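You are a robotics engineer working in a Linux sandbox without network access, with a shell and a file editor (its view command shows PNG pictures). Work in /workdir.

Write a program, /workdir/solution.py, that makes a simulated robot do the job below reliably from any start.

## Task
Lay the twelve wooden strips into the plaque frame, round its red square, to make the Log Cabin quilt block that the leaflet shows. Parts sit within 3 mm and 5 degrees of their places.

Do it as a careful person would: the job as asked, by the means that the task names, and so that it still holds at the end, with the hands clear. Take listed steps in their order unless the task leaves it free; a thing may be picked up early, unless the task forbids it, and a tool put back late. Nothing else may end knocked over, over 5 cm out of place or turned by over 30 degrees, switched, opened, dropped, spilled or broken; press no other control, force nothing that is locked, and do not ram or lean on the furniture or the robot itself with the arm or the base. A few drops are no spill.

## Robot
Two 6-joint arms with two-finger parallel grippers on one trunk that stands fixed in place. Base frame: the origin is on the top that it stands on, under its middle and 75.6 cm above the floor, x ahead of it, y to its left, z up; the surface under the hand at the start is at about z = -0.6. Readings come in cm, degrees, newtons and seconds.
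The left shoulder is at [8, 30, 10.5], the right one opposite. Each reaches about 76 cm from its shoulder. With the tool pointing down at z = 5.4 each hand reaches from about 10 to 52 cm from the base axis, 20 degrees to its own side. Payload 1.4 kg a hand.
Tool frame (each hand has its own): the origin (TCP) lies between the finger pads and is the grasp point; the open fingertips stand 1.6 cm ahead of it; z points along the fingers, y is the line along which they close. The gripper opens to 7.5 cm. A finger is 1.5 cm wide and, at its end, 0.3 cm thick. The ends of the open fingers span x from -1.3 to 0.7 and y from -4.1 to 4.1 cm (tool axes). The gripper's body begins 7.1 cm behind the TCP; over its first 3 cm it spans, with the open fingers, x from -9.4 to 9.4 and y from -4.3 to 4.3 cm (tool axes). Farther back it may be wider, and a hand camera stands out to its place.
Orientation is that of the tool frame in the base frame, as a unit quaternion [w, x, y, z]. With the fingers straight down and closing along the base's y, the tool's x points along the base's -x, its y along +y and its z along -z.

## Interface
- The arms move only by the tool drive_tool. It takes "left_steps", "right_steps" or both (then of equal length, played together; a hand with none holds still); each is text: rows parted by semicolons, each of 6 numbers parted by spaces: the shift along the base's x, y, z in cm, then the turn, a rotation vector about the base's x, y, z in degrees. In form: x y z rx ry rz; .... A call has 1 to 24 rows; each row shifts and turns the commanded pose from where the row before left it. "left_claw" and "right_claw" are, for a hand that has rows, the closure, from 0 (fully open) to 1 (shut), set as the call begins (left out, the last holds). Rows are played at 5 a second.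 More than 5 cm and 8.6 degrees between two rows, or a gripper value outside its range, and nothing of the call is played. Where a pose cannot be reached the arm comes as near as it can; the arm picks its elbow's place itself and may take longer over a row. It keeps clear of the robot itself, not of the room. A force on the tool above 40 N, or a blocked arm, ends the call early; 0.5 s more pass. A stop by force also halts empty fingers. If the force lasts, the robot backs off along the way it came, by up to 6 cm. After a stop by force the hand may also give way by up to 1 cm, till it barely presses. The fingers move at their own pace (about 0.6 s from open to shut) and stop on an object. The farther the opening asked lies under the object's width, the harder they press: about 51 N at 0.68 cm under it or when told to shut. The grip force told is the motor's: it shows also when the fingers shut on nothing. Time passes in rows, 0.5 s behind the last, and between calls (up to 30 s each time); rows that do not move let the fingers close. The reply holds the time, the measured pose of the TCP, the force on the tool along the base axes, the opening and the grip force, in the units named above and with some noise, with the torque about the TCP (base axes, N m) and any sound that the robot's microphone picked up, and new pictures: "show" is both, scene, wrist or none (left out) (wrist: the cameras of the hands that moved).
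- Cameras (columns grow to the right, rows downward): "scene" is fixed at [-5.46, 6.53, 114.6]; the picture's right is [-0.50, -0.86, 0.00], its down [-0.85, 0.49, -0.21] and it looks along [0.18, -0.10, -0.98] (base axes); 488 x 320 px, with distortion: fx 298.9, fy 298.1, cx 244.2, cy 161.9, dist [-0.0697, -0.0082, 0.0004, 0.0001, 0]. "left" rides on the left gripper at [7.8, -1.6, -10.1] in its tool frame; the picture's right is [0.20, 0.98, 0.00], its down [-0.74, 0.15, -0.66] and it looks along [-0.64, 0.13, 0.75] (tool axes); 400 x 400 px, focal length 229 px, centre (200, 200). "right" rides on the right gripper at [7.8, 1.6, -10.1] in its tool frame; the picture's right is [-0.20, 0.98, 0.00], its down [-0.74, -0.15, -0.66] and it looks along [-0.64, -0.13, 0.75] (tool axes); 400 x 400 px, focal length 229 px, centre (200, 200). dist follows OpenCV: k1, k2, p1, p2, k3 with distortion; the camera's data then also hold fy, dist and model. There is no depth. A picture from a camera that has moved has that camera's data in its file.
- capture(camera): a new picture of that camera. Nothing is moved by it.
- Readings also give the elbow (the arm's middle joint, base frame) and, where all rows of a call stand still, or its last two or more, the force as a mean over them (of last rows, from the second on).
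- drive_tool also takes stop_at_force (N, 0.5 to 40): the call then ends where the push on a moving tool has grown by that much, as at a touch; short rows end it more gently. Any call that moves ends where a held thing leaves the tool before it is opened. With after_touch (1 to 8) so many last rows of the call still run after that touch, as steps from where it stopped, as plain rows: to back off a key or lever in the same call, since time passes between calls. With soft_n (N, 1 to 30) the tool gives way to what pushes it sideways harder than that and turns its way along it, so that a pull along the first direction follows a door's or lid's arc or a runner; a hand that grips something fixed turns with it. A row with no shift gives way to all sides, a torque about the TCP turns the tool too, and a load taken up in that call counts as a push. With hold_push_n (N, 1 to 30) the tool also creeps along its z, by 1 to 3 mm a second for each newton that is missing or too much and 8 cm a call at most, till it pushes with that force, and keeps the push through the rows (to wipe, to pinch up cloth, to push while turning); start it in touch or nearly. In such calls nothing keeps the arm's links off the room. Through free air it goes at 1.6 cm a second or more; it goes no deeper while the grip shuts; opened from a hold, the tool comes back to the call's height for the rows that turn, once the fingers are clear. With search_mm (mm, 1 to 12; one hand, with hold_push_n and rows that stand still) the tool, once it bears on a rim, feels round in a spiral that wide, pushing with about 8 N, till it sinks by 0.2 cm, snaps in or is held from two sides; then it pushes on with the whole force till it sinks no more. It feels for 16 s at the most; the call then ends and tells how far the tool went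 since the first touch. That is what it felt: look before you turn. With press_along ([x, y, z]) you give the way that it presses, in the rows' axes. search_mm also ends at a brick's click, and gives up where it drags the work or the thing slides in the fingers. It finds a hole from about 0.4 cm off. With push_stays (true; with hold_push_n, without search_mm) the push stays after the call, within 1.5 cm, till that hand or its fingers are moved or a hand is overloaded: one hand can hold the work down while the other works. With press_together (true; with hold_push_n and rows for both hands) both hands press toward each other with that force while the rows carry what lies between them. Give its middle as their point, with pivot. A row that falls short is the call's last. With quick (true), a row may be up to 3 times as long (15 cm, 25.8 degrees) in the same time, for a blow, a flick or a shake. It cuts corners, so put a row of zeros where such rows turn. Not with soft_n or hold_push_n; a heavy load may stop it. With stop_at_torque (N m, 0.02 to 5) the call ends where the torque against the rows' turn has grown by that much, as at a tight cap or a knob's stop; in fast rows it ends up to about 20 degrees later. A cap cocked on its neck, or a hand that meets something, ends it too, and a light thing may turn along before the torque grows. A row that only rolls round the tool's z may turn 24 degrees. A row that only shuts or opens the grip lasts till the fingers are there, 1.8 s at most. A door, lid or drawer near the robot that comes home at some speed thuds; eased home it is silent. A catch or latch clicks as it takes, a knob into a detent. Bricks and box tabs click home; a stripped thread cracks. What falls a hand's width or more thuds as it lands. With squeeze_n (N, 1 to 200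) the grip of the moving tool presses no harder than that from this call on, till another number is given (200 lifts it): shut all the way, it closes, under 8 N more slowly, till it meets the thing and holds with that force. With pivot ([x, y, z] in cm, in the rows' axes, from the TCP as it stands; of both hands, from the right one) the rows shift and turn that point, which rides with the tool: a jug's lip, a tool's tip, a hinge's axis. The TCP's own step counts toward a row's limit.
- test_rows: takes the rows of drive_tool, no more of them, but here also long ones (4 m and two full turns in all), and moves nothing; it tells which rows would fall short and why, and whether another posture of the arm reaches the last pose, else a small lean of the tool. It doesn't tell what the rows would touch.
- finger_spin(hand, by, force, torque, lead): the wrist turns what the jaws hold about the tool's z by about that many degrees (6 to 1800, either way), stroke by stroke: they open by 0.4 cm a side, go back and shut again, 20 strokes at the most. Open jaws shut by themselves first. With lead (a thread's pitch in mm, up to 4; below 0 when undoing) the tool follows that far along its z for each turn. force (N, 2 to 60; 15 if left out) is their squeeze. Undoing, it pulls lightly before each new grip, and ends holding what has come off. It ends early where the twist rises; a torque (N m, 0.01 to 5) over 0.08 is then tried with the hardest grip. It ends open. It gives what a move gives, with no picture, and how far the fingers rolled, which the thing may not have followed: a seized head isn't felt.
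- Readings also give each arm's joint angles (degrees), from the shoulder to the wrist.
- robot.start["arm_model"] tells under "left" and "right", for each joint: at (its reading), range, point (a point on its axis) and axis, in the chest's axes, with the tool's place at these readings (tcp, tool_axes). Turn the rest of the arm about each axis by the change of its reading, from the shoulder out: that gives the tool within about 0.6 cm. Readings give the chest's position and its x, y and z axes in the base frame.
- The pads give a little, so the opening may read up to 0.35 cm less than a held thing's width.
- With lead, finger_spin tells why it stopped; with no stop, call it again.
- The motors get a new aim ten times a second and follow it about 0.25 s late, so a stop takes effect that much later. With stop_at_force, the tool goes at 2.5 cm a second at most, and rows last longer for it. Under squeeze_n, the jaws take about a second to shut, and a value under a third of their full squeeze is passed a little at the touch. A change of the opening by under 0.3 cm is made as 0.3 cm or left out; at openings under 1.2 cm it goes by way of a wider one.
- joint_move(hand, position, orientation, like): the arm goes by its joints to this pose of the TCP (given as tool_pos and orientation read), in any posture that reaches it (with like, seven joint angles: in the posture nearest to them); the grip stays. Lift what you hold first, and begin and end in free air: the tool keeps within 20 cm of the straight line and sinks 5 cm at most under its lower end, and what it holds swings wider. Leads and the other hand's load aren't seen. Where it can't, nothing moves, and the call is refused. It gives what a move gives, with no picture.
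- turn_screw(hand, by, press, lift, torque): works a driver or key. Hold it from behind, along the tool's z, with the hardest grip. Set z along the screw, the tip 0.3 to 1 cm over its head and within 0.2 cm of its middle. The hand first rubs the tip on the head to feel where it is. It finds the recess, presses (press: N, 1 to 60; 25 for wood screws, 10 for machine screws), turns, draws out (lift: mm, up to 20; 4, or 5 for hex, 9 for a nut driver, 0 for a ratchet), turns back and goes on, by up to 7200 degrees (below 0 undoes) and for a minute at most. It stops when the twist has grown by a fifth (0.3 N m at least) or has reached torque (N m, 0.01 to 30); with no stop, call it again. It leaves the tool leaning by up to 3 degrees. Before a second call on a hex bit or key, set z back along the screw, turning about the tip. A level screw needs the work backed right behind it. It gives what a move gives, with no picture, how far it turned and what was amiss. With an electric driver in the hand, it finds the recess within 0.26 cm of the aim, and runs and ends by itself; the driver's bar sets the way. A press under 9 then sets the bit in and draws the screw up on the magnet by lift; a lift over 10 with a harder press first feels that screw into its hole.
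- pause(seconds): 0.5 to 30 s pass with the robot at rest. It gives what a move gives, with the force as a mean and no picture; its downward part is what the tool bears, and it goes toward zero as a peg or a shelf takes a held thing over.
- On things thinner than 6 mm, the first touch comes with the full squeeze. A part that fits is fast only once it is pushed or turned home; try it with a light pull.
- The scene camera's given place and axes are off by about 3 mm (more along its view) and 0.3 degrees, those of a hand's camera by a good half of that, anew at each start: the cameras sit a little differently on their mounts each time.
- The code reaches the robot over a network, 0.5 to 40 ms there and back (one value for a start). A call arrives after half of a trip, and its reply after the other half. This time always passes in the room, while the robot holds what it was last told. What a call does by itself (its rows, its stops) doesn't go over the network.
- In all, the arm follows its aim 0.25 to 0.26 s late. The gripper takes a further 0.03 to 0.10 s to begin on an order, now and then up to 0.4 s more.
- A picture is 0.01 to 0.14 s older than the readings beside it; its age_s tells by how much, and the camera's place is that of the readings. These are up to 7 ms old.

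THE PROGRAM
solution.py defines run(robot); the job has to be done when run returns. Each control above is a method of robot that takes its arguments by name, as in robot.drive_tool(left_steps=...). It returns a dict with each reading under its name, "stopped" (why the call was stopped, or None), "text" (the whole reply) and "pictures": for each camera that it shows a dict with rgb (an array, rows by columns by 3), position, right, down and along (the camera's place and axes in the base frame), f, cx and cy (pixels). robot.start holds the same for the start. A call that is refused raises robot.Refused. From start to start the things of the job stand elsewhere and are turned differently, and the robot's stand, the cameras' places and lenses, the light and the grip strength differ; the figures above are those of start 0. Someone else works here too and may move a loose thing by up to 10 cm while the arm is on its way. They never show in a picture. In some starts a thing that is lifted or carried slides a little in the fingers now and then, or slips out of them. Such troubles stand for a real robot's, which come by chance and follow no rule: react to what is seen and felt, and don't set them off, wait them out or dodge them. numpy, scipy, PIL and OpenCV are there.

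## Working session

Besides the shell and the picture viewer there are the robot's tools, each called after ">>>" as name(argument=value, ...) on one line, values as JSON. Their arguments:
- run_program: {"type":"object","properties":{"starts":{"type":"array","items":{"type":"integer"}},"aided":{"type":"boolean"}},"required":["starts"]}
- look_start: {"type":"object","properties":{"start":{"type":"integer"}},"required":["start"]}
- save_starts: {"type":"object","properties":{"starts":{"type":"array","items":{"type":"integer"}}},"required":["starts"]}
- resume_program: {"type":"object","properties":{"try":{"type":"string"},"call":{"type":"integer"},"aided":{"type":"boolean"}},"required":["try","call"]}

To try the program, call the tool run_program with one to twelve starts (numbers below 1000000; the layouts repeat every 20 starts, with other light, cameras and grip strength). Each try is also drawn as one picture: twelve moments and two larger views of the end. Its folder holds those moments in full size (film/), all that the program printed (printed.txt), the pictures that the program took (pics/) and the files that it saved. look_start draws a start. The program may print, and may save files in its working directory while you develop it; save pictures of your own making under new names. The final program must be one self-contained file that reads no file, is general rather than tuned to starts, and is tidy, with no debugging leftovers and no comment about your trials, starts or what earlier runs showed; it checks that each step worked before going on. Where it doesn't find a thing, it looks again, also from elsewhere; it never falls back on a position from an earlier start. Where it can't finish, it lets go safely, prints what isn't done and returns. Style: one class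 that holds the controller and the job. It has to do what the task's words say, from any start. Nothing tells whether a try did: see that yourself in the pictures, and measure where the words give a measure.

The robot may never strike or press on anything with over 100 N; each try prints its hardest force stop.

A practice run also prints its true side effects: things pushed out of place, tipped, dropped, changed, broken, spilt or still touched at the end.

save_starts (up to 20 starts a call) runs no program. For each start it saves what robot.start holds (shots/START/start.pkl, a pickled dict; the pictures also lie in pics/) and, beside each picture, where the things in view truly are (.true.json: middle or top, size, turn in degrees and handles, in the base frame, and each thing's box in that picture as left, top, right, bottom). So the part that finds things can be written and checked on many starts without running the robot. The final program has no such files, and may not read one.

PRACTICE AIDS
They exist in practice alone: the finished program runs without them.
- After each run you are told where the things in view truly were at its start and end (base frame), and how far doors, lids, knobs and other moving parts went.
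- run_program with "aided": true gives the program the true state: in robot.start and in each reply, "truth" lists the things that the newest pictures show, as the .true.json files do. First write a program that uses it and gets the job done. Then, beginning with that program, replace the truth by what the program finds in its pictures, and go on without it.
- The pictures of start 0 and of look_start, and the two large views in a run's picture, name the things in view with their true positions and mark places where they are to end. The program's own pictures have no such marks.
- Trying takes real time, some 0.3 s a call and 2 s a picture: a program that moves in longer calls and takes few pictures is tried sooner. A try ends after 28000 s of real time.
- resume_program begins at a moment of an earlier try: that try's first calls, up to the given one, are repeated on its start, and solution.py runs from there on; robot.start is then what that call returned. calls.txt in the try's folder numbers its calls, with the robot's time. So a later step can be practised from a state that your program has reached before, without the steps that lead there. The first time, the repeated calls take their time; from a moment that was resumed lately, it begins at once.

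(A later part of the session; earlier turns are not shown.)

View /workdir/v/a.png

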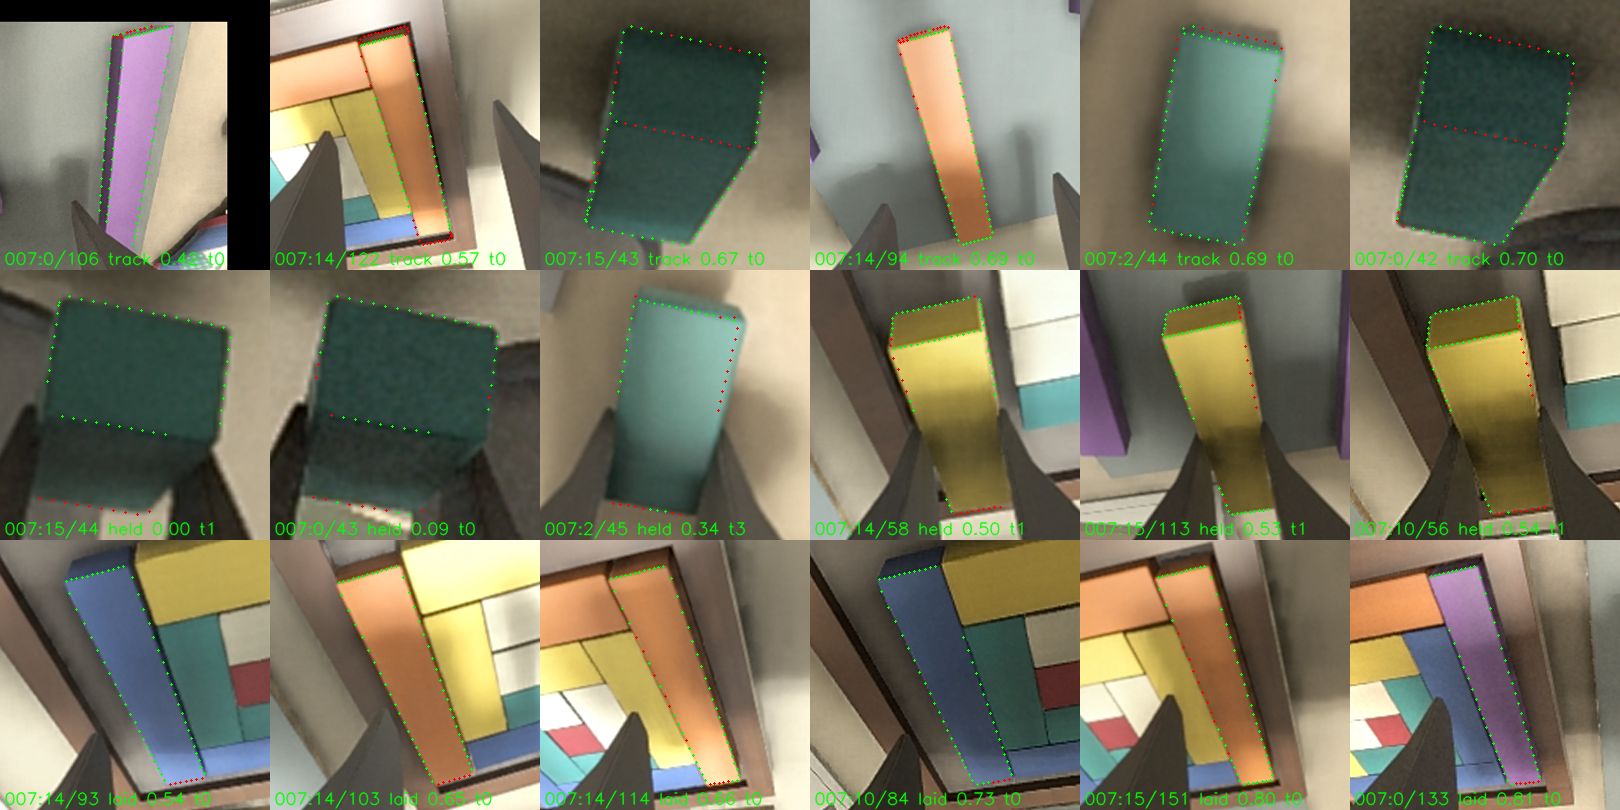

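```bash
cd /workdir && wc -l src/*.py && cat src/00_head.py src/05_init.py
```

```text
  160 src/00_head.py
   14 src/05_init.py
  194 src/10_arm.py
  166 src/20_see.py
  130 src/30_frame.py
  198 src/40_strips.py
  154 src/50_carry.py
  160 src/60_lay.py
   38 src/90_job.py
 1214 total
"""Lays twelve strips round the red square of a plaque frame (Log Cabin block).

Units are cm and degrees; poses are 4 x 4 matrices in the base frame. A strip's
own x runs along it, y across it and z through its thickness.
"""
from itertools import product
from types import SimpleNamespace

import cv2
import numpy as np
from numpy.linalg import inv, norm
from scipy.ndimage import maximum_filter1d
from scipy.spatial.transform import Rotation

HANDS = ("right", "left")

# The kit.
PITCH, WIDTH, THICK = 2.45, 2.4, 1.7
FRAME_OUTER, FRAME_INNER = 10.4, 8.625
FLOOR, RIM, TOP = 1.6, 2.4, 3.3
BOARD = 0.8
TABLE = -0.6
BEVEL = 0.03

# The leaflet's block in laying order: name, length in cells, middle in cells
# (x away from the reader, y to the left) and the side that faces the rim.
BLOCK = [
    ("short cream", 1, (0, -1), (0, -1)),
    ("long cream", 2, (-1, -0.5), (-1, 0)),
    ("short teal", 2, (-0.5, 1), (0, 1)),
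    ("long teal", 3, (1, 0), (1, 0)),
    ("short yellow", 3, (0, -2), (0, -1)),
    ("long yellow", 4, (-2, -0.5), (-1, 0)),
    ("short blue", 4, (-0.5, 2), (0, 1)),
    ("long blue", 5, (2, 0), (1, 0)),
    ("short orange", 5, (0, -3), (0, -1)),
    ("long orange", 6, (-3, -0.5), (-1, 0)),
    ("short purple", 6, (-0.5, 3), (0, 1)),
    ("long purple", 7, (3, 0), (1, 0)),
]

# The gripper. A finger's outline is given as tool x, distance behind its pad, tool z.
FULL_GAP, TIP = 7.5, 1.6
FINGER = np.array([(-2.76, 0.05, -0.99), (-0.58, 0.0, 1.51), (0.69, 0.025, 1.574),
                   (0.6, 0.244, 1.656), (0.612, 0.741, -1.204), (0.614, 1.609, -3.279)])
FINGER_ROOT = np.array([(0.6, 2.9, -5.6), (0.6, 2.9, -7.0), (-7.0, 0.0, -7.0), (-7.0, 0.0, -5.0)])
PALM = np.array([(0.0, -12.0, -5.7), (0.0, 12.0, -5.7), (-3.0, 12.0, -10.0), (-3.0, -12.0, -10.0)])
PLAY = [0.12, 0.12, 0.15, 0.2, 0.2, 0.3]  # how far a calibrated tool strays from its readings
BITE = 0.6  # how far the fingertips reach down a strip's sides
CRUISE = 8.2  # the tool's height over the table on its way

# The robot's mast and the feet of its arms, as balls: x, y, z, radius.
TRUNK = np.array([(-0.3, 0, 0.5, 5.8), (-0.3, 0, 8, 3.8)] + [(-0.3, 0, z, 2.2) for z in range(12, 31, 3)]
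                 + [(6, y, z, 5.0) for y in (-30, 30) for z in (2, 7, 11)])

# Points of the table that each hand looks at: first for the frame, then for the strips.
FRAME_SIGHTS = [(30, -16), (22, -18), (36, -10), (36, -26), (26, -4), (22, -34)]
SIGHTS = {"right": [(44, -36), (32, -38), (41, -51), (27, -53), (20, -40), (12, -48), (0, -50), (13, -6)],
          "left": [(43, 12), (40, 0), (30, 12), (27, 0), (19, 14), (14, 2), (8, 13)]}

# The cells of the map of bare places, one a centimetre.
GRID = np.stack(np.meshgrid(np.arange(4.0, 44), np.arange(-56.0, 26), indexing="ij"), axis=2)

# Hue, its tolerance, least and most saturation.
COLOURS = {
    "red": (355, 12, 0.3, 2), "orange": (27, 11, 0.54, 2), "yellow": (55, 16, 0.44, 2),
    "teal": (168, 20, 0.22, 2), "blue": (224, 14, 0.24, 2), "purple": (294, 34, 0.16, 2),
    "cream": (50, 25, -1, 0.48), "board": (153, 75, -1, 0.25),
}

DOWN = np.diag([-1.0, 1.0, -1.0, 1.0])
CORNERS = np.array(list(product((-1.0, 1.0), repeat=3)))


def shift(x=0.0, y=0.0, z=0.0):
    pose = np.eye(4)
    pose[:3, 3] = x, y, z
    return pose


def turn(axis, degrees):
    i, j = {"x": (1, 2), "y": (2, 0), "z": (0, 1)}[axis]
    cos, sin = np.cos(np.radians(degrees)), np.sin(np.radians(degrees))
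    pose = np.eye(4)
    pose[i, i], pose[i, j], pose[j, i], pose[j, j] = cos, -sin, sin, cos
    return pose


def stepped(pose, step):
    """The pose after a shift and a turn about its origin, both in base axes."""
    out = pose.copy()
    out[:3, 3] += step[:3]
    out[:3, :3] = cv2.Rodrigues(np.radians(step[3:]))[0] @ pose[:3, :3]
    return out


def step_between(start, end):
    spin = Rotation.from_matrix(end[:3, :3] @ start[:3, :3].T).as_rotvec(degrees=True)
    return np.r_[end[:3, 3] - start[:3, 3], spin]


def distance(first, second):
    """How far two poses are apart, six degrees counting as a centimetre."""
    return norm(step_between(first, second) / (1, 1, 1, 6, 6, 6))


def apply(pose, points):
    return np.asarray(points) @ pose[:3, :3].T + pose[:3, 3]


def wrap(degrees, period=360):
    return (degrees + period / 2) % period - period / 2


def heading(vector):
    return np.degrees(np.arctan2(vector[1], vector[0]))


def slopes(function, at):
    """The Jacobian of a function."""
    value = function(at)
    return np.array([(function(at + 0.01 * unit) - value) / 0.01 for unit in np.eye(len(at))]).T


def spread(deviations, pose=np.eye(4)):
    """The covariance of a step whose six deviations are given in a pose's axes."""
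    axes = np.kron(np.eye(2), pose[:3, :3])
    return axes @ np.diag(np.square(deviations)) @ axes.T


def raised(pose, height):
    return shift(z=height) @ pose


def box_distance(points, pose, half):
    """How far points lie outside a box; below zero inside it."""
    beyond = abs(apply(inv(pose), points)) - half
    return norm(np.maximum(beyond, 0), axis=-1) + np.minimum(beyond.max(axis=-1), 0)


def box_edges(half):
    corners = CORNERS * (np.asarray(half) - BEVEL)
    return np.array([corners[[i, i + bit]] for bit in (4, 2, 1) for i in range(8) if not i & bit])


def square_edges(half, height):
    corners = np.array([(1, 1, 1), (-1, 1, 1), (-1, -1, 1), (1, -1, 1)]) * (half, half, height)
    return np.stack([corners, np.roll(corners, 1, axis=0)], axis=1)


def sample(image, pixels):
    grid = pixels.astype(np.float32).reshape(len(pixels), -1, 2)
    values = cv2.remap(image, grid, None, cv2.INTER_LINEAR, borderMode=cv2.BORDER_REPLICATE)
    return values.reshape(pixels.shape[:-1] + image.shape[2:])


def ramp(value, zero, one):
    return np.clip((value - zero) / (one - zero), 0, 1)


class LogCabin:
    def __init__(self, robot):
        self.robot = robot
        self.reading = robot.start
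        self.arms = {hand: self.make_arm(hand) for hand in HANDS}
        self.draws = np.random.default_rng(0).normal(size=(600, 6)) * np.linspace(0, 1.3, 600)[:, None]
        # The frame's x, y, z and heading, then each arm's joint offsets and base shift.
        self.belief = np.zeros(22)
        self.belief[2] = TABLE
        self.doubt = self.first_doubt()
        self.frame = None
        self.ground = np.zeros(GRID.shape[:2] + (3,))
        self.strips = [self.make_strip(*entry) for entry in BLOCK]
```

```bash
cd /workdir && cat src/10_arm.py src/20_see.py
```

```text
    # ---------------------------------------------------------------- arms

    def make_arm(self, hand):
        """Link geometry of an arm, with the links as complex numbers in its plane."""
        model = self.reading["arm_model"][hand]
        used = [i for i, axis in enumerate(model["axis"]) if norm(axis) > 0.5]
        at, axes = np.array(model["at"])[used], np.array(model["axis"])[used]
        chest = np.array(self.reading["chest position"])
        points = np.array(model["point"])[used] + chest
        ahead = np.cross(axes[1], (0, 0, 1))
        wrist = points[4] + axes[4] * ((points[5] - points[4]) @ axes[4])
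        flat = np.array([(p - points[0]) @ ahead + 1j * p[2] for p in (*points[1:4], wrist)])
        camera = self.camera_pose(self.reading["pictures"][hand])
        return SimpleNamespace(
            used=used, limits=np.array(model["range"])[used], base=points[0, :2],
            signs=np.sign([axes[0, 2], axes[4] @ ahead, axes[5, 2]]), shoulder=flat[0],
            links=np.diff(flat) * np.exp(1j * np.radians(np.cumsum(at[1:4]))),
            wrist=np.array(model["tool_axes"]) @ (wrist - model["tcp"] - chest),
            mount=inv(self.read_pose(hand)) @ camera, mount_error=np.zeros(3), resting=False, refused=[])

    def forward(self, hand, joints):
        arm = self.arms[hand]
        swing, lean, roll = arm.signs * (joints[0], joints[4] - 90, joints[5])
        pitches = np.cumsum(joints[1:4])
        wrist = arm.shoulder + arm.links @ np.exp(-1j * np.radians(pitches))
        return (shift(*arm.base) @ turn("z", swing) @ shift(wrist.real, 0, wrist.imag)
                @ turn("y", pitches[2] - 180) @ turn("x", lean) @ turn("z", roll)
                @ DOWN @ shift(*-arm.wrist))

    def inverse(self, hand, pose):
        """Joint angles for a tool pose; beyond reach the arm comes out straight."""
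        arm = self.arms[hand]
        wrist = apply(pose, arm.wrist) - (*arm.base, 0)
        swing = heading(wrist)
        rest = turn("z", -swing) @ pose @ DOWN
        pitch = heading((rest[2, 2], rest[0, 2])) + 180
        lean = -np.degrees(np.arcsin(np.clip(rest[1, 2], -1, 1)))
        roll = heading((rest[1, 1], rest[1, 0]))
        span = (norm(wrist[:2]) + 1j * wrist[2] - arm.shoulder
                - arm.links[2] * np.exp(-1j * np.radians(pitch)))
        upper, fore = abs(arm.links[:2])
        cos = (upper ** 2 + abs(span) ** 2 - fore ** 2) / (2 * upper * abs(span))
        elbow = upper * np.exp(1j * (np.angle(span) + np.arccos(np.clip(cos, -1, 1))))
        first, second = np.angle(arm.links[:2] / (elbow, span - elbow), deg=True)
        second = first + wrap(second - first - 90) + 90
        swing, lean, roll = arm.signs * (swing, lean, roll)
        return np.array([swing, first, second - first, wrap(pitch - second), lean + 90, roll])

    def errors(self, hand, belief=None):
        """An arm's estimated joint offsets and the shift of its base."""
        own = (self.belief if belief is None else belief)[4 + 9 * HANDS.index(hand):]
        return own[:6], shift(*own[6:9])

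    def to_true(self, hand, pose, belief=None):
        offsets, moved = self.errors(hand, belief)
        return moved @ self.forward(hand, self.inverse(hand, pose) + offsets)

    def joints_for(self, hand, pose):
        """The joint readings at which the tool truly has this pose."""
        offsets, moved = self.errors(hand)
        return self.inverse(hand, inv(moved) @ pose) - offsets

    def reaches(self, hand, pose, margin=4.0):
        read = self.joints_for(hand, pose)
        both = np.array([read, read + self.errors(hand)[0]])
        low, high = self.arms[hand].limits.T
        return bool((both > low + margin).all() and (both < high - margin).all()
                    and both[:, 2].min() > 24 + margin)

    def read_pose(self, hand):
        pose = shift(*self.reading[hand + "_tool_pos"])
        pose[:3, :3] = Rotation.from_quat(np.roll(self.reading[hand + "_orientation"], -1)).as_matrix()
        return pose

    def tool(self, hand):
        return self.to_true(hand, self.read_pose(hand))

    def gap(self, hand):
        return self.reading[hand + "_finger_gap"]

    def rows_through(self, hand, poses, pace=None):
        """Rows from where the tool is through true poses, at pace cm a row."""
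        rows, last = [], self.read_pose(hand)
        for pose in poses:
            aim = self.forward(hand, self.joints_for(hand, pose))
            step = step_between(last, aim)
            count = int(max(norm(step[:3]) / pace, norm(step[3:]) / 8)) + 1 if pace else 1
            rows += [step / count] * count
            last = aim
        return rows

    @staticmethod
    def text_of(rows):
        return "; ".join(" ".join(f"{value:.3f}" for value in row) for row in rows)

    def play(self, hand, rows, gap=None, **options):
        """Plays rows, with the fingers set to gap; tells whether all of them ran."""
        if gap is not None:
            options[hand + "_claw"] = float(np.clip(1 - gap / FULL_GAP, 0, 1))
        for first in range(0, len(rows), 24):
            options[hand + "_steps"] = self.text_of(rows[first:first + 24])
            self.reading = self.robot.drive_tool(**options)
            if self.reading["stopped"] or "out of reach" in self.reading["text"]:
                return False
        return True

    def move(self, hand, poses, pace=3.0, **options):
        return self.play(hand, self.rows_through(hand, poses, pace) + [np.zeros(6)], **options)

    def set_gap(self, hand, gap, **options):
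        return self.play(hand, [np.zeros(6)] * 3, gap, **options)

    def arc(self, hand, start, end):
        """Poses along which the joints turn evenly and the height changes evenly."""
        first, last = self.inverse(hand, start), self.inverse(hand, end)
        count = int(abs(last - first).max() / 12) + 1
        poses = []
        for part in np.arange(1, count + 1) / count:
            pose = self.forward(hand, first + part * (last - first))
            pose[2, 3] = start[2, 3] + part * (end[2, 3] - start[2, 3])
            poses.append(pose)
        return poses

    def outlook(self, hand, point, roll=0.0):
        """A high pose to look at a point from; it leans back from the far side, where the leaflet stands."""
        base = self.arms[hand].base
        way = np.array(point[:2]) - base
        tilt = np.clip(2 * (max(norm(way), point[0]) - 33), 0, 30)
        radius = np.clip(norm(way) - 12 * np.tan(np.radians(tilt)), 17, 44)
        radius = min(radius, (41 - base[0]) * norm(way) / max(way[0], 1))
        return (shift(*base) @ turn("z", heading(way)) @ shift(radius, 0, 12)
                @ turn("y", -tilt) @ turn("z", roll) @ DOWN)

    def rest_pose(self, hand):
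        x, y = self.arms[hand].base
        return self.outlook(hand, (x + 19, y + 12 * np.sign(y)))

    def room(self, pose, strip=None):
        """How far the gripper, with a strip in it, keeps from the trunk."""
        boxes = [(shift(z=-12), (9.4, 4.3, 5)), (shift(-1, 0, -3), (2, 3.5, 4))]
        boxes += [(strip.pose, strip.half)] if strip else []
        return min((box_distance(TRUNK[:, :3], pose @ place, half) - TRUNK[:, 3]).min() for place, half in boxes)

    def held(self, hand):
        return next((strip for strip in self.strips if strip.state == hand), None)

    def route(self, hand, goal):
        """Poses that lead up, across clear of the trunk, and down to a goal."""
        start, end = (raised(pose, max(0, self.belief[2] + CRUISE - pose[2, 3])) for pose in (self.tool(hand), goal))
        rest = self.rest_pose(hand)
        rest[2, 3] = end[2, 3]
        ways = [self.arc(hand, start, end), self.arc(hand, start, rest) + self.arc(hand, rest, end)]
        rooms = [min(2.0, *(self.room(pose, self.held(hand)) for pose in way)) for way in ways]
        return [start, *ways[int(rooms[1] > rooms[0] + 0.3)], goal]

    def make_way(self, hand):
        self.rest(HANDS[1 - HANDS.index(hand)])

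    def travel(self, hand, goal, **options):
        """Takes a hand to a pose, with the other one out of the way."""
        self.make_way(hand)
        self.arms[hand].resting = False
        return self.move(hand, self.route(hand, goal), **options)

    def allowed(self, hand, goal):
        """Asks the robot whether a hand can get to a pose, and a little lower."""
        refused = self.arms[hand].refused
        if any(distance(pose, goal) < 2 for pose in refused):
            return False
        self.make_way(hand)
        route = self.route(hand, goal)
        rows = self.rows_through(hand, route[::1 + len(route) // 23] + [raised(goal, -0.5)])
        reply = self.robot.test_rows(**{hand + "_steps": self.text_of(rows)})
        if hand + " hand would fall short" in reply:
            trace("refused", hand, goal[:3, 3], reply["text"])
            refused.append(goal)
            return False
        return True

    def rest(self, hand):
        if not self.arms[hand].resting:
            self.arms[hand].resting = self.move(hand, self.route(hand, self.rest_pose(hand)))

    def settle(self, hand, goal, within=0.1):
        """Moves to a pose nearby, and again while the soft joints leave the tool off it."""
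        for _ in range(5):
            miss = step_between(self.tool(hand), goal)
            if abs(miss[:3]).max() < within and norm(miss[3:]) < 5 * within:
                break
            if not self.move(hand, [goal], pace=0.8):
                return False
            trace("  settle", miss, "->", step_between(self.tool(hand), goal))
        return True

    # ------------------------------------------------------------ pictures

    @staticmethod
    def camera_pose(picture):
        pose = shift(*picture["position"])
        axes = np.array([picture["right"], picture["down"], picture["along"]]).T
        pose[:3, :3] = Rotation.from_matrix(axes).as_matrix()
        return pose

    def look(self, hand):
        picture = self.robot.capture(camera=hand)["pictures"][hand]
        rgb = np.asarray(picture["rgb"], np.float32)
        view = SimpleNamespace(
            hand=hand, rgb=rgb, smooth=cv2.GaussianBlur(rgb, (0, 0), 0.8), focal=picture["f"], gap=self.gap(hand), tints={},
            centre=np.array([picture["cx"], picture["cy"]]) - 0.5,
            read=self.camera_pose(picture) @ inv(self.arms[hand].mount),
            grain=float(np.median(norm(rgb[:160, 2:] - rgb[:160, :-2], axis=2))))
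        view.light = np.log(view.smooth.mean(axis=2) + 10)
        view.sharp = np.hypot(*np.gradient(view.light))
        self.place_view(view)
        return view

    def place_view(self, view):
        """Sets a view's true camera pose and masks the gripper out of it."""
        arm = self.arms[view.hand]
        view.tool = self.to_true(view.hand, view.read)
        view.camera = view.tool @ shift(*arm.mount_error) @ arm.mount
        hidden = np.zeros(view.rgb.shape[:2], np.uint8)
        for outline in (*self.fingers(np.vstack([FINGER, FINGER_ROOT]), view.gap), PALM):
            cv2.fillPoly(hidden, [self.project(view, apply(view.tool, outline)).round().astype(np.int32)], 1)
        hidden[[0, -1]] = hidden[:, [0, -1]] = 1
        view.hidden = cv2.dilate(hidden, np.ones((7, 7), np.uint8))

    @staticmethod
    def fingers(outline, gap):
        return [(outline + (0, gap / 2, 0)) * (1, side, 1) for side in (-1, 1)]

    @staticmethod
    def project(view, points):
        local = (points - view.camera[:3, 3]) @ view.camera[:3, :3]
        return local[..., :2] / np.maximum(local[..., 2:], 0.5) * view.focal + view.centre

    @staticmethod
    def on_level(view, pixels, height):
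        """The points at a height that pixels show."""
        rays = np.insert((pixels - view.centre) / view.focal, 2, 1.0, axis=-1) @ view.camera[:3, :3].T
        return view.camera[:3, 3] + rays * (height - view.camera[2, 3]) / np.minimum(rays[..., 2:], -0.05)

    def in_sight(self, view, points, boxes=()):
        seen = sample(view.hidden, self.project(view, points)) == 0
        seen &= (points - view.camera[:3, 3]) @ view.camera[:3, 2] > 1
        for pose, half in boxes:
            local = apply(inv(pose), np.vstack([points, view.camera[:3, 3]]))
            local, rays = local[:-1], local[-1] - local[:-1] + 1e-9
            inner = np.asarray(half) - BEVEL - 0.01
            cuts = np.array([(-inner - local) / rays, (inner - local) / rays])
            seen &= np.maximum(cuts.min(axis=0).max(axis=1), 0) >= cuts.max(axis=0).min(axis=1)
        return seen

    def edge_points(self, view, pose, model, boxes):
        """Points on a model's visible edges, their normals in the picture and how a step moves them."""
        ends = apply(pose, model.edges)
        lengths = norm(np.diff(self.project(view, ends), axis=1)[:, 0], axis=1)
        counts = np.clip(lengths / model.spacing, 1, model.most).astype(int)
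        edge = np.repeat(np.arange(len(ends)), counts)
        parts = np.concatenate([(np.arange(count) + 0.7) / (count + 0.4) for count in counts])
        runs = (ends[:, 1] - ends[:, 0])[edge]
        points = ends[edge, 0] + parts[:, None] * runs
        seen = self.in_sight(view, points, [(pose @ place, half) for place, half in model.boxes] + list(boxes))
        points, runs, edge = points[seen], runs[seen], edge[seen]
        pixels = self.project(view, points)
        moves = np.stack([self.project(view, points + 0.01 * unit) - pixels for unit in np.eye(3)], axis=2) / 0.01
        tangents = np.einsum("nij,nj->ni", moves, runs)
        tangents /= norm(tangents, axis=1, keepdims=True) + 1e-9
        normals = tangents[:, ::-1] * (-1, 1)
        normals *= np.sign(np.sum(normals * (pixels - self.project(view, pose[:3, 3])), axis=1, keepdims=True))
        slide = np.einsum("nij,ni->nj", moves, normals)
        slope = np.hstack([slide, np.radians(np.cross(points - pose[:3, 3], slide))])
        corners = self.project(view, ends.reshape(-1, 3))
        outline = (normals @ corners.T).max(axis=1) < np.sum(normals * pixels, axis=1) + 2
        up = pose[:3, abs(pose[2, :3]).argmax()]
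        on_top = ((ends[edge] - pose[:3, 3]) @ up * up[2] > 0).all(axis=1)
        marks = dict(pixels=pixels, normals=normals, tangents=tangents, slope=slope, edge=edge, outline=outline, on_top=on_top)
        # The lower edge of a strip's side that is seen edge-on can't be told from its upper edge.
        apart = abs(np.sum((self.project(view, points + up * up[2] * THICK) - pixels) * normals, axis=1))
        upright = abs(runs @ up) > 1
        kept = on_top | upright | (apart > 2.5) | (model.colour is None)
        return SimpleNamespace(**{name: values[kept] for name, values in marks.items()})

    def edge_peaks(self, view, pose, model, marks, reach):
        """For each edge point, the offsets and strengths of the picture's edges along its normal."""
        offsets = np.arange(-reach - 2, reach + 2.1, 0.5)
        line = marks.pixels[:, None] + marks.normals[:, None] * offsets[:, None]
        profile = sum(sample(view.rgb, line + aside * marks.tangents[:, None]) for aside in (-1.5, -0.5, 0.5, 1.5)) / 4
        rise = norm(profile[:, 3:] - profile[:, :-3], axis=2) + 1e-3
        before, peak, after = rise[:, :-2], rise[:, 1:-1], rise[:, 2:]
        strength = (ramp(peak, 1 + 0.7 * view.grain, 7 + 2 * view.grain) * (peak > before) * (peak >= after)
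                    * np.interp(peak / maximum_filter1d(peak, 11, axis=1), (0.1, 0.5, 1), (0, 0.8, 1)))
        offsets = offsets[1:-4] + 0.75 + np.clip(0.25 * (before - after) / (before - 2 * peak + after - 1e-6), -0.3, 0.3)
        if model.colour:
            tint = np.pad(sample(self.tint(view, model.colour), line), ((0, 0), (2, 2)), "edge")
            shaded = np.pad(ramp(profile.max(axis=2), 90, 60), ((0, 0), (2, 2)), "edge")
            own = np.maximum(tint, shaded * np.where(marks.on_top, 0.3, 0.85)[:, None])
            inside = np.maximum(own[:, :-9], own[:, 2:-7])
            outside = np.where(marks.outline[:, None], 1 - model.contrast * tint[:, 9:],
                               0.6 + 0.4 * np.maximum(tint, shaded)[:, 7:-2])
            strength *= (0.2 + 0.8 * inside) * outside
        best = np.argsort(-strength, axis=1)[:, :2 + int(reach) // 6]
        return np.take_along_axis(offsets, best, axis=1), np.take_along_axis(strength, best, axis=1)

    def align(self, view, model, guess, doubt, boxes=(), start=None):
        """Fits a model's edges to a picture, from a guessed pose with a covariance."""
        pose, search, weight = guess if start is None else start, doubt, inv(doubt)
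        for limit in (40, 7, 3):
            marks = self.edge_points(view, pose, model, boxes)
            slope = marks.slope
            if len(slope) < 10:
                return None
            width = 2.2 * np.sqrt(np.percentile(np.sum(slope @ search * slope, axis=1), 90))
            search = search * min(1, limit / width) ** 2
            reach = int(np.clip(width, 3, limit))
            offsets, strength = self.edge_peaks(view, pose, model, marks, reach)
            made = step_between(guess, pose)

            def match(steps, blur):
                misses = offsets - (steps @ slope.T)[..., None]
                likeness = strength * np.exp(-0.5 * np.square(misses / blur, dtype=np.float32))
                best = likeness.argmax(axis=2)[..., None]
                likeness = np.take_along_axis(likeness, best, axis=2)[..., 0]
                cost = 0.5 * np.sum((steps + made) @ weight * (steps + made), axis=1)
                return likeness, np.take_along_axis(misses, best, axis=2)[..., 0], likeness.sum(axis=1) - cost

            steps = self.draws[::1 if reach > 7 else 10] @ np.linalg.cholesky(search).T
            steps = steps[np.argsort(-match(steps, max(1, reach / 8))[2])[:4 + reach // 2]]
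            for blur in np.geomspace(max(1.2, reach / 7), 0.8, 10):
                likeness, misses, scores = match(steps, blur)
                pull = (likeness * misses) @ slope / blur ** 2 - (steps + made) @ weight
                firmness = (slope.T * likeness[:, None]) @ slope / blur ** 2
                steps = steps + np.linalg.solve(firmness + weight, pull[..., None])[..., 0]
            best = scores.argmax()
            pose = stepped(pose, steps[best])
        return SimpleNamespace(pose=pose, firmness=firmness[best], doubt=inv(firmness[best] + weight),
                               score=scores[best], share=likeness[best].mean(), count=len(slope),
                               likeness=likeness[best], marks=marks)

    @staticmethod
    def tint(view, colour):
        """How much each pixel has a colour, from 0 to 1."""
        if colour not in view.tints:
            hue, saturation, value = cv2.split(cv2.cvtColor(view.smooth + 4, cv2.COLOR_RGB2HSV))
            middle, width, low, high = COLOURS[colour]
            hue_fits = ramp(abs(wrap(hue - middle)), width + 3, width - 3)
            if colour == "cream":
                hue_fits = np.maximum(hue_fits, ramp(saturation, 0.12, 0.06) * ramp(value, 170, 210))
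            elif colour in ("yellow", "orange"):  # glare washes these out
                saturation *= 1 + ramp(value, 246, 257) * ramp(saturation, low / 3, low / 2) * 1.2
            view.tints[colour] = hue_fits * ramp(saturation, low - 0.04, low + 0.04) * ramp(saturation, high + 0.04, high - 0.04)
        return view.tints[colour]

    def blobs(self, view, mask, least=25):
        """The outlines of a mask's patches, largest first."""
        mask = cv2.morphologyEx((mask & (view.hidden == 0)).astype(np.uint8), cv2.MORPH_OPEN, np.ones((3, 3), np.uint8))
        outlines = cv2.findContours(mask, cv2.RETR_EXTERNAL, cv2.CHAIN_APPROX_NONE)[0]
        return [outline[:, 0] for outline in sorted(outlines, key=cv2.contourArea, reverse=True)
                if cv2.contourArea(outline) >= least]
```

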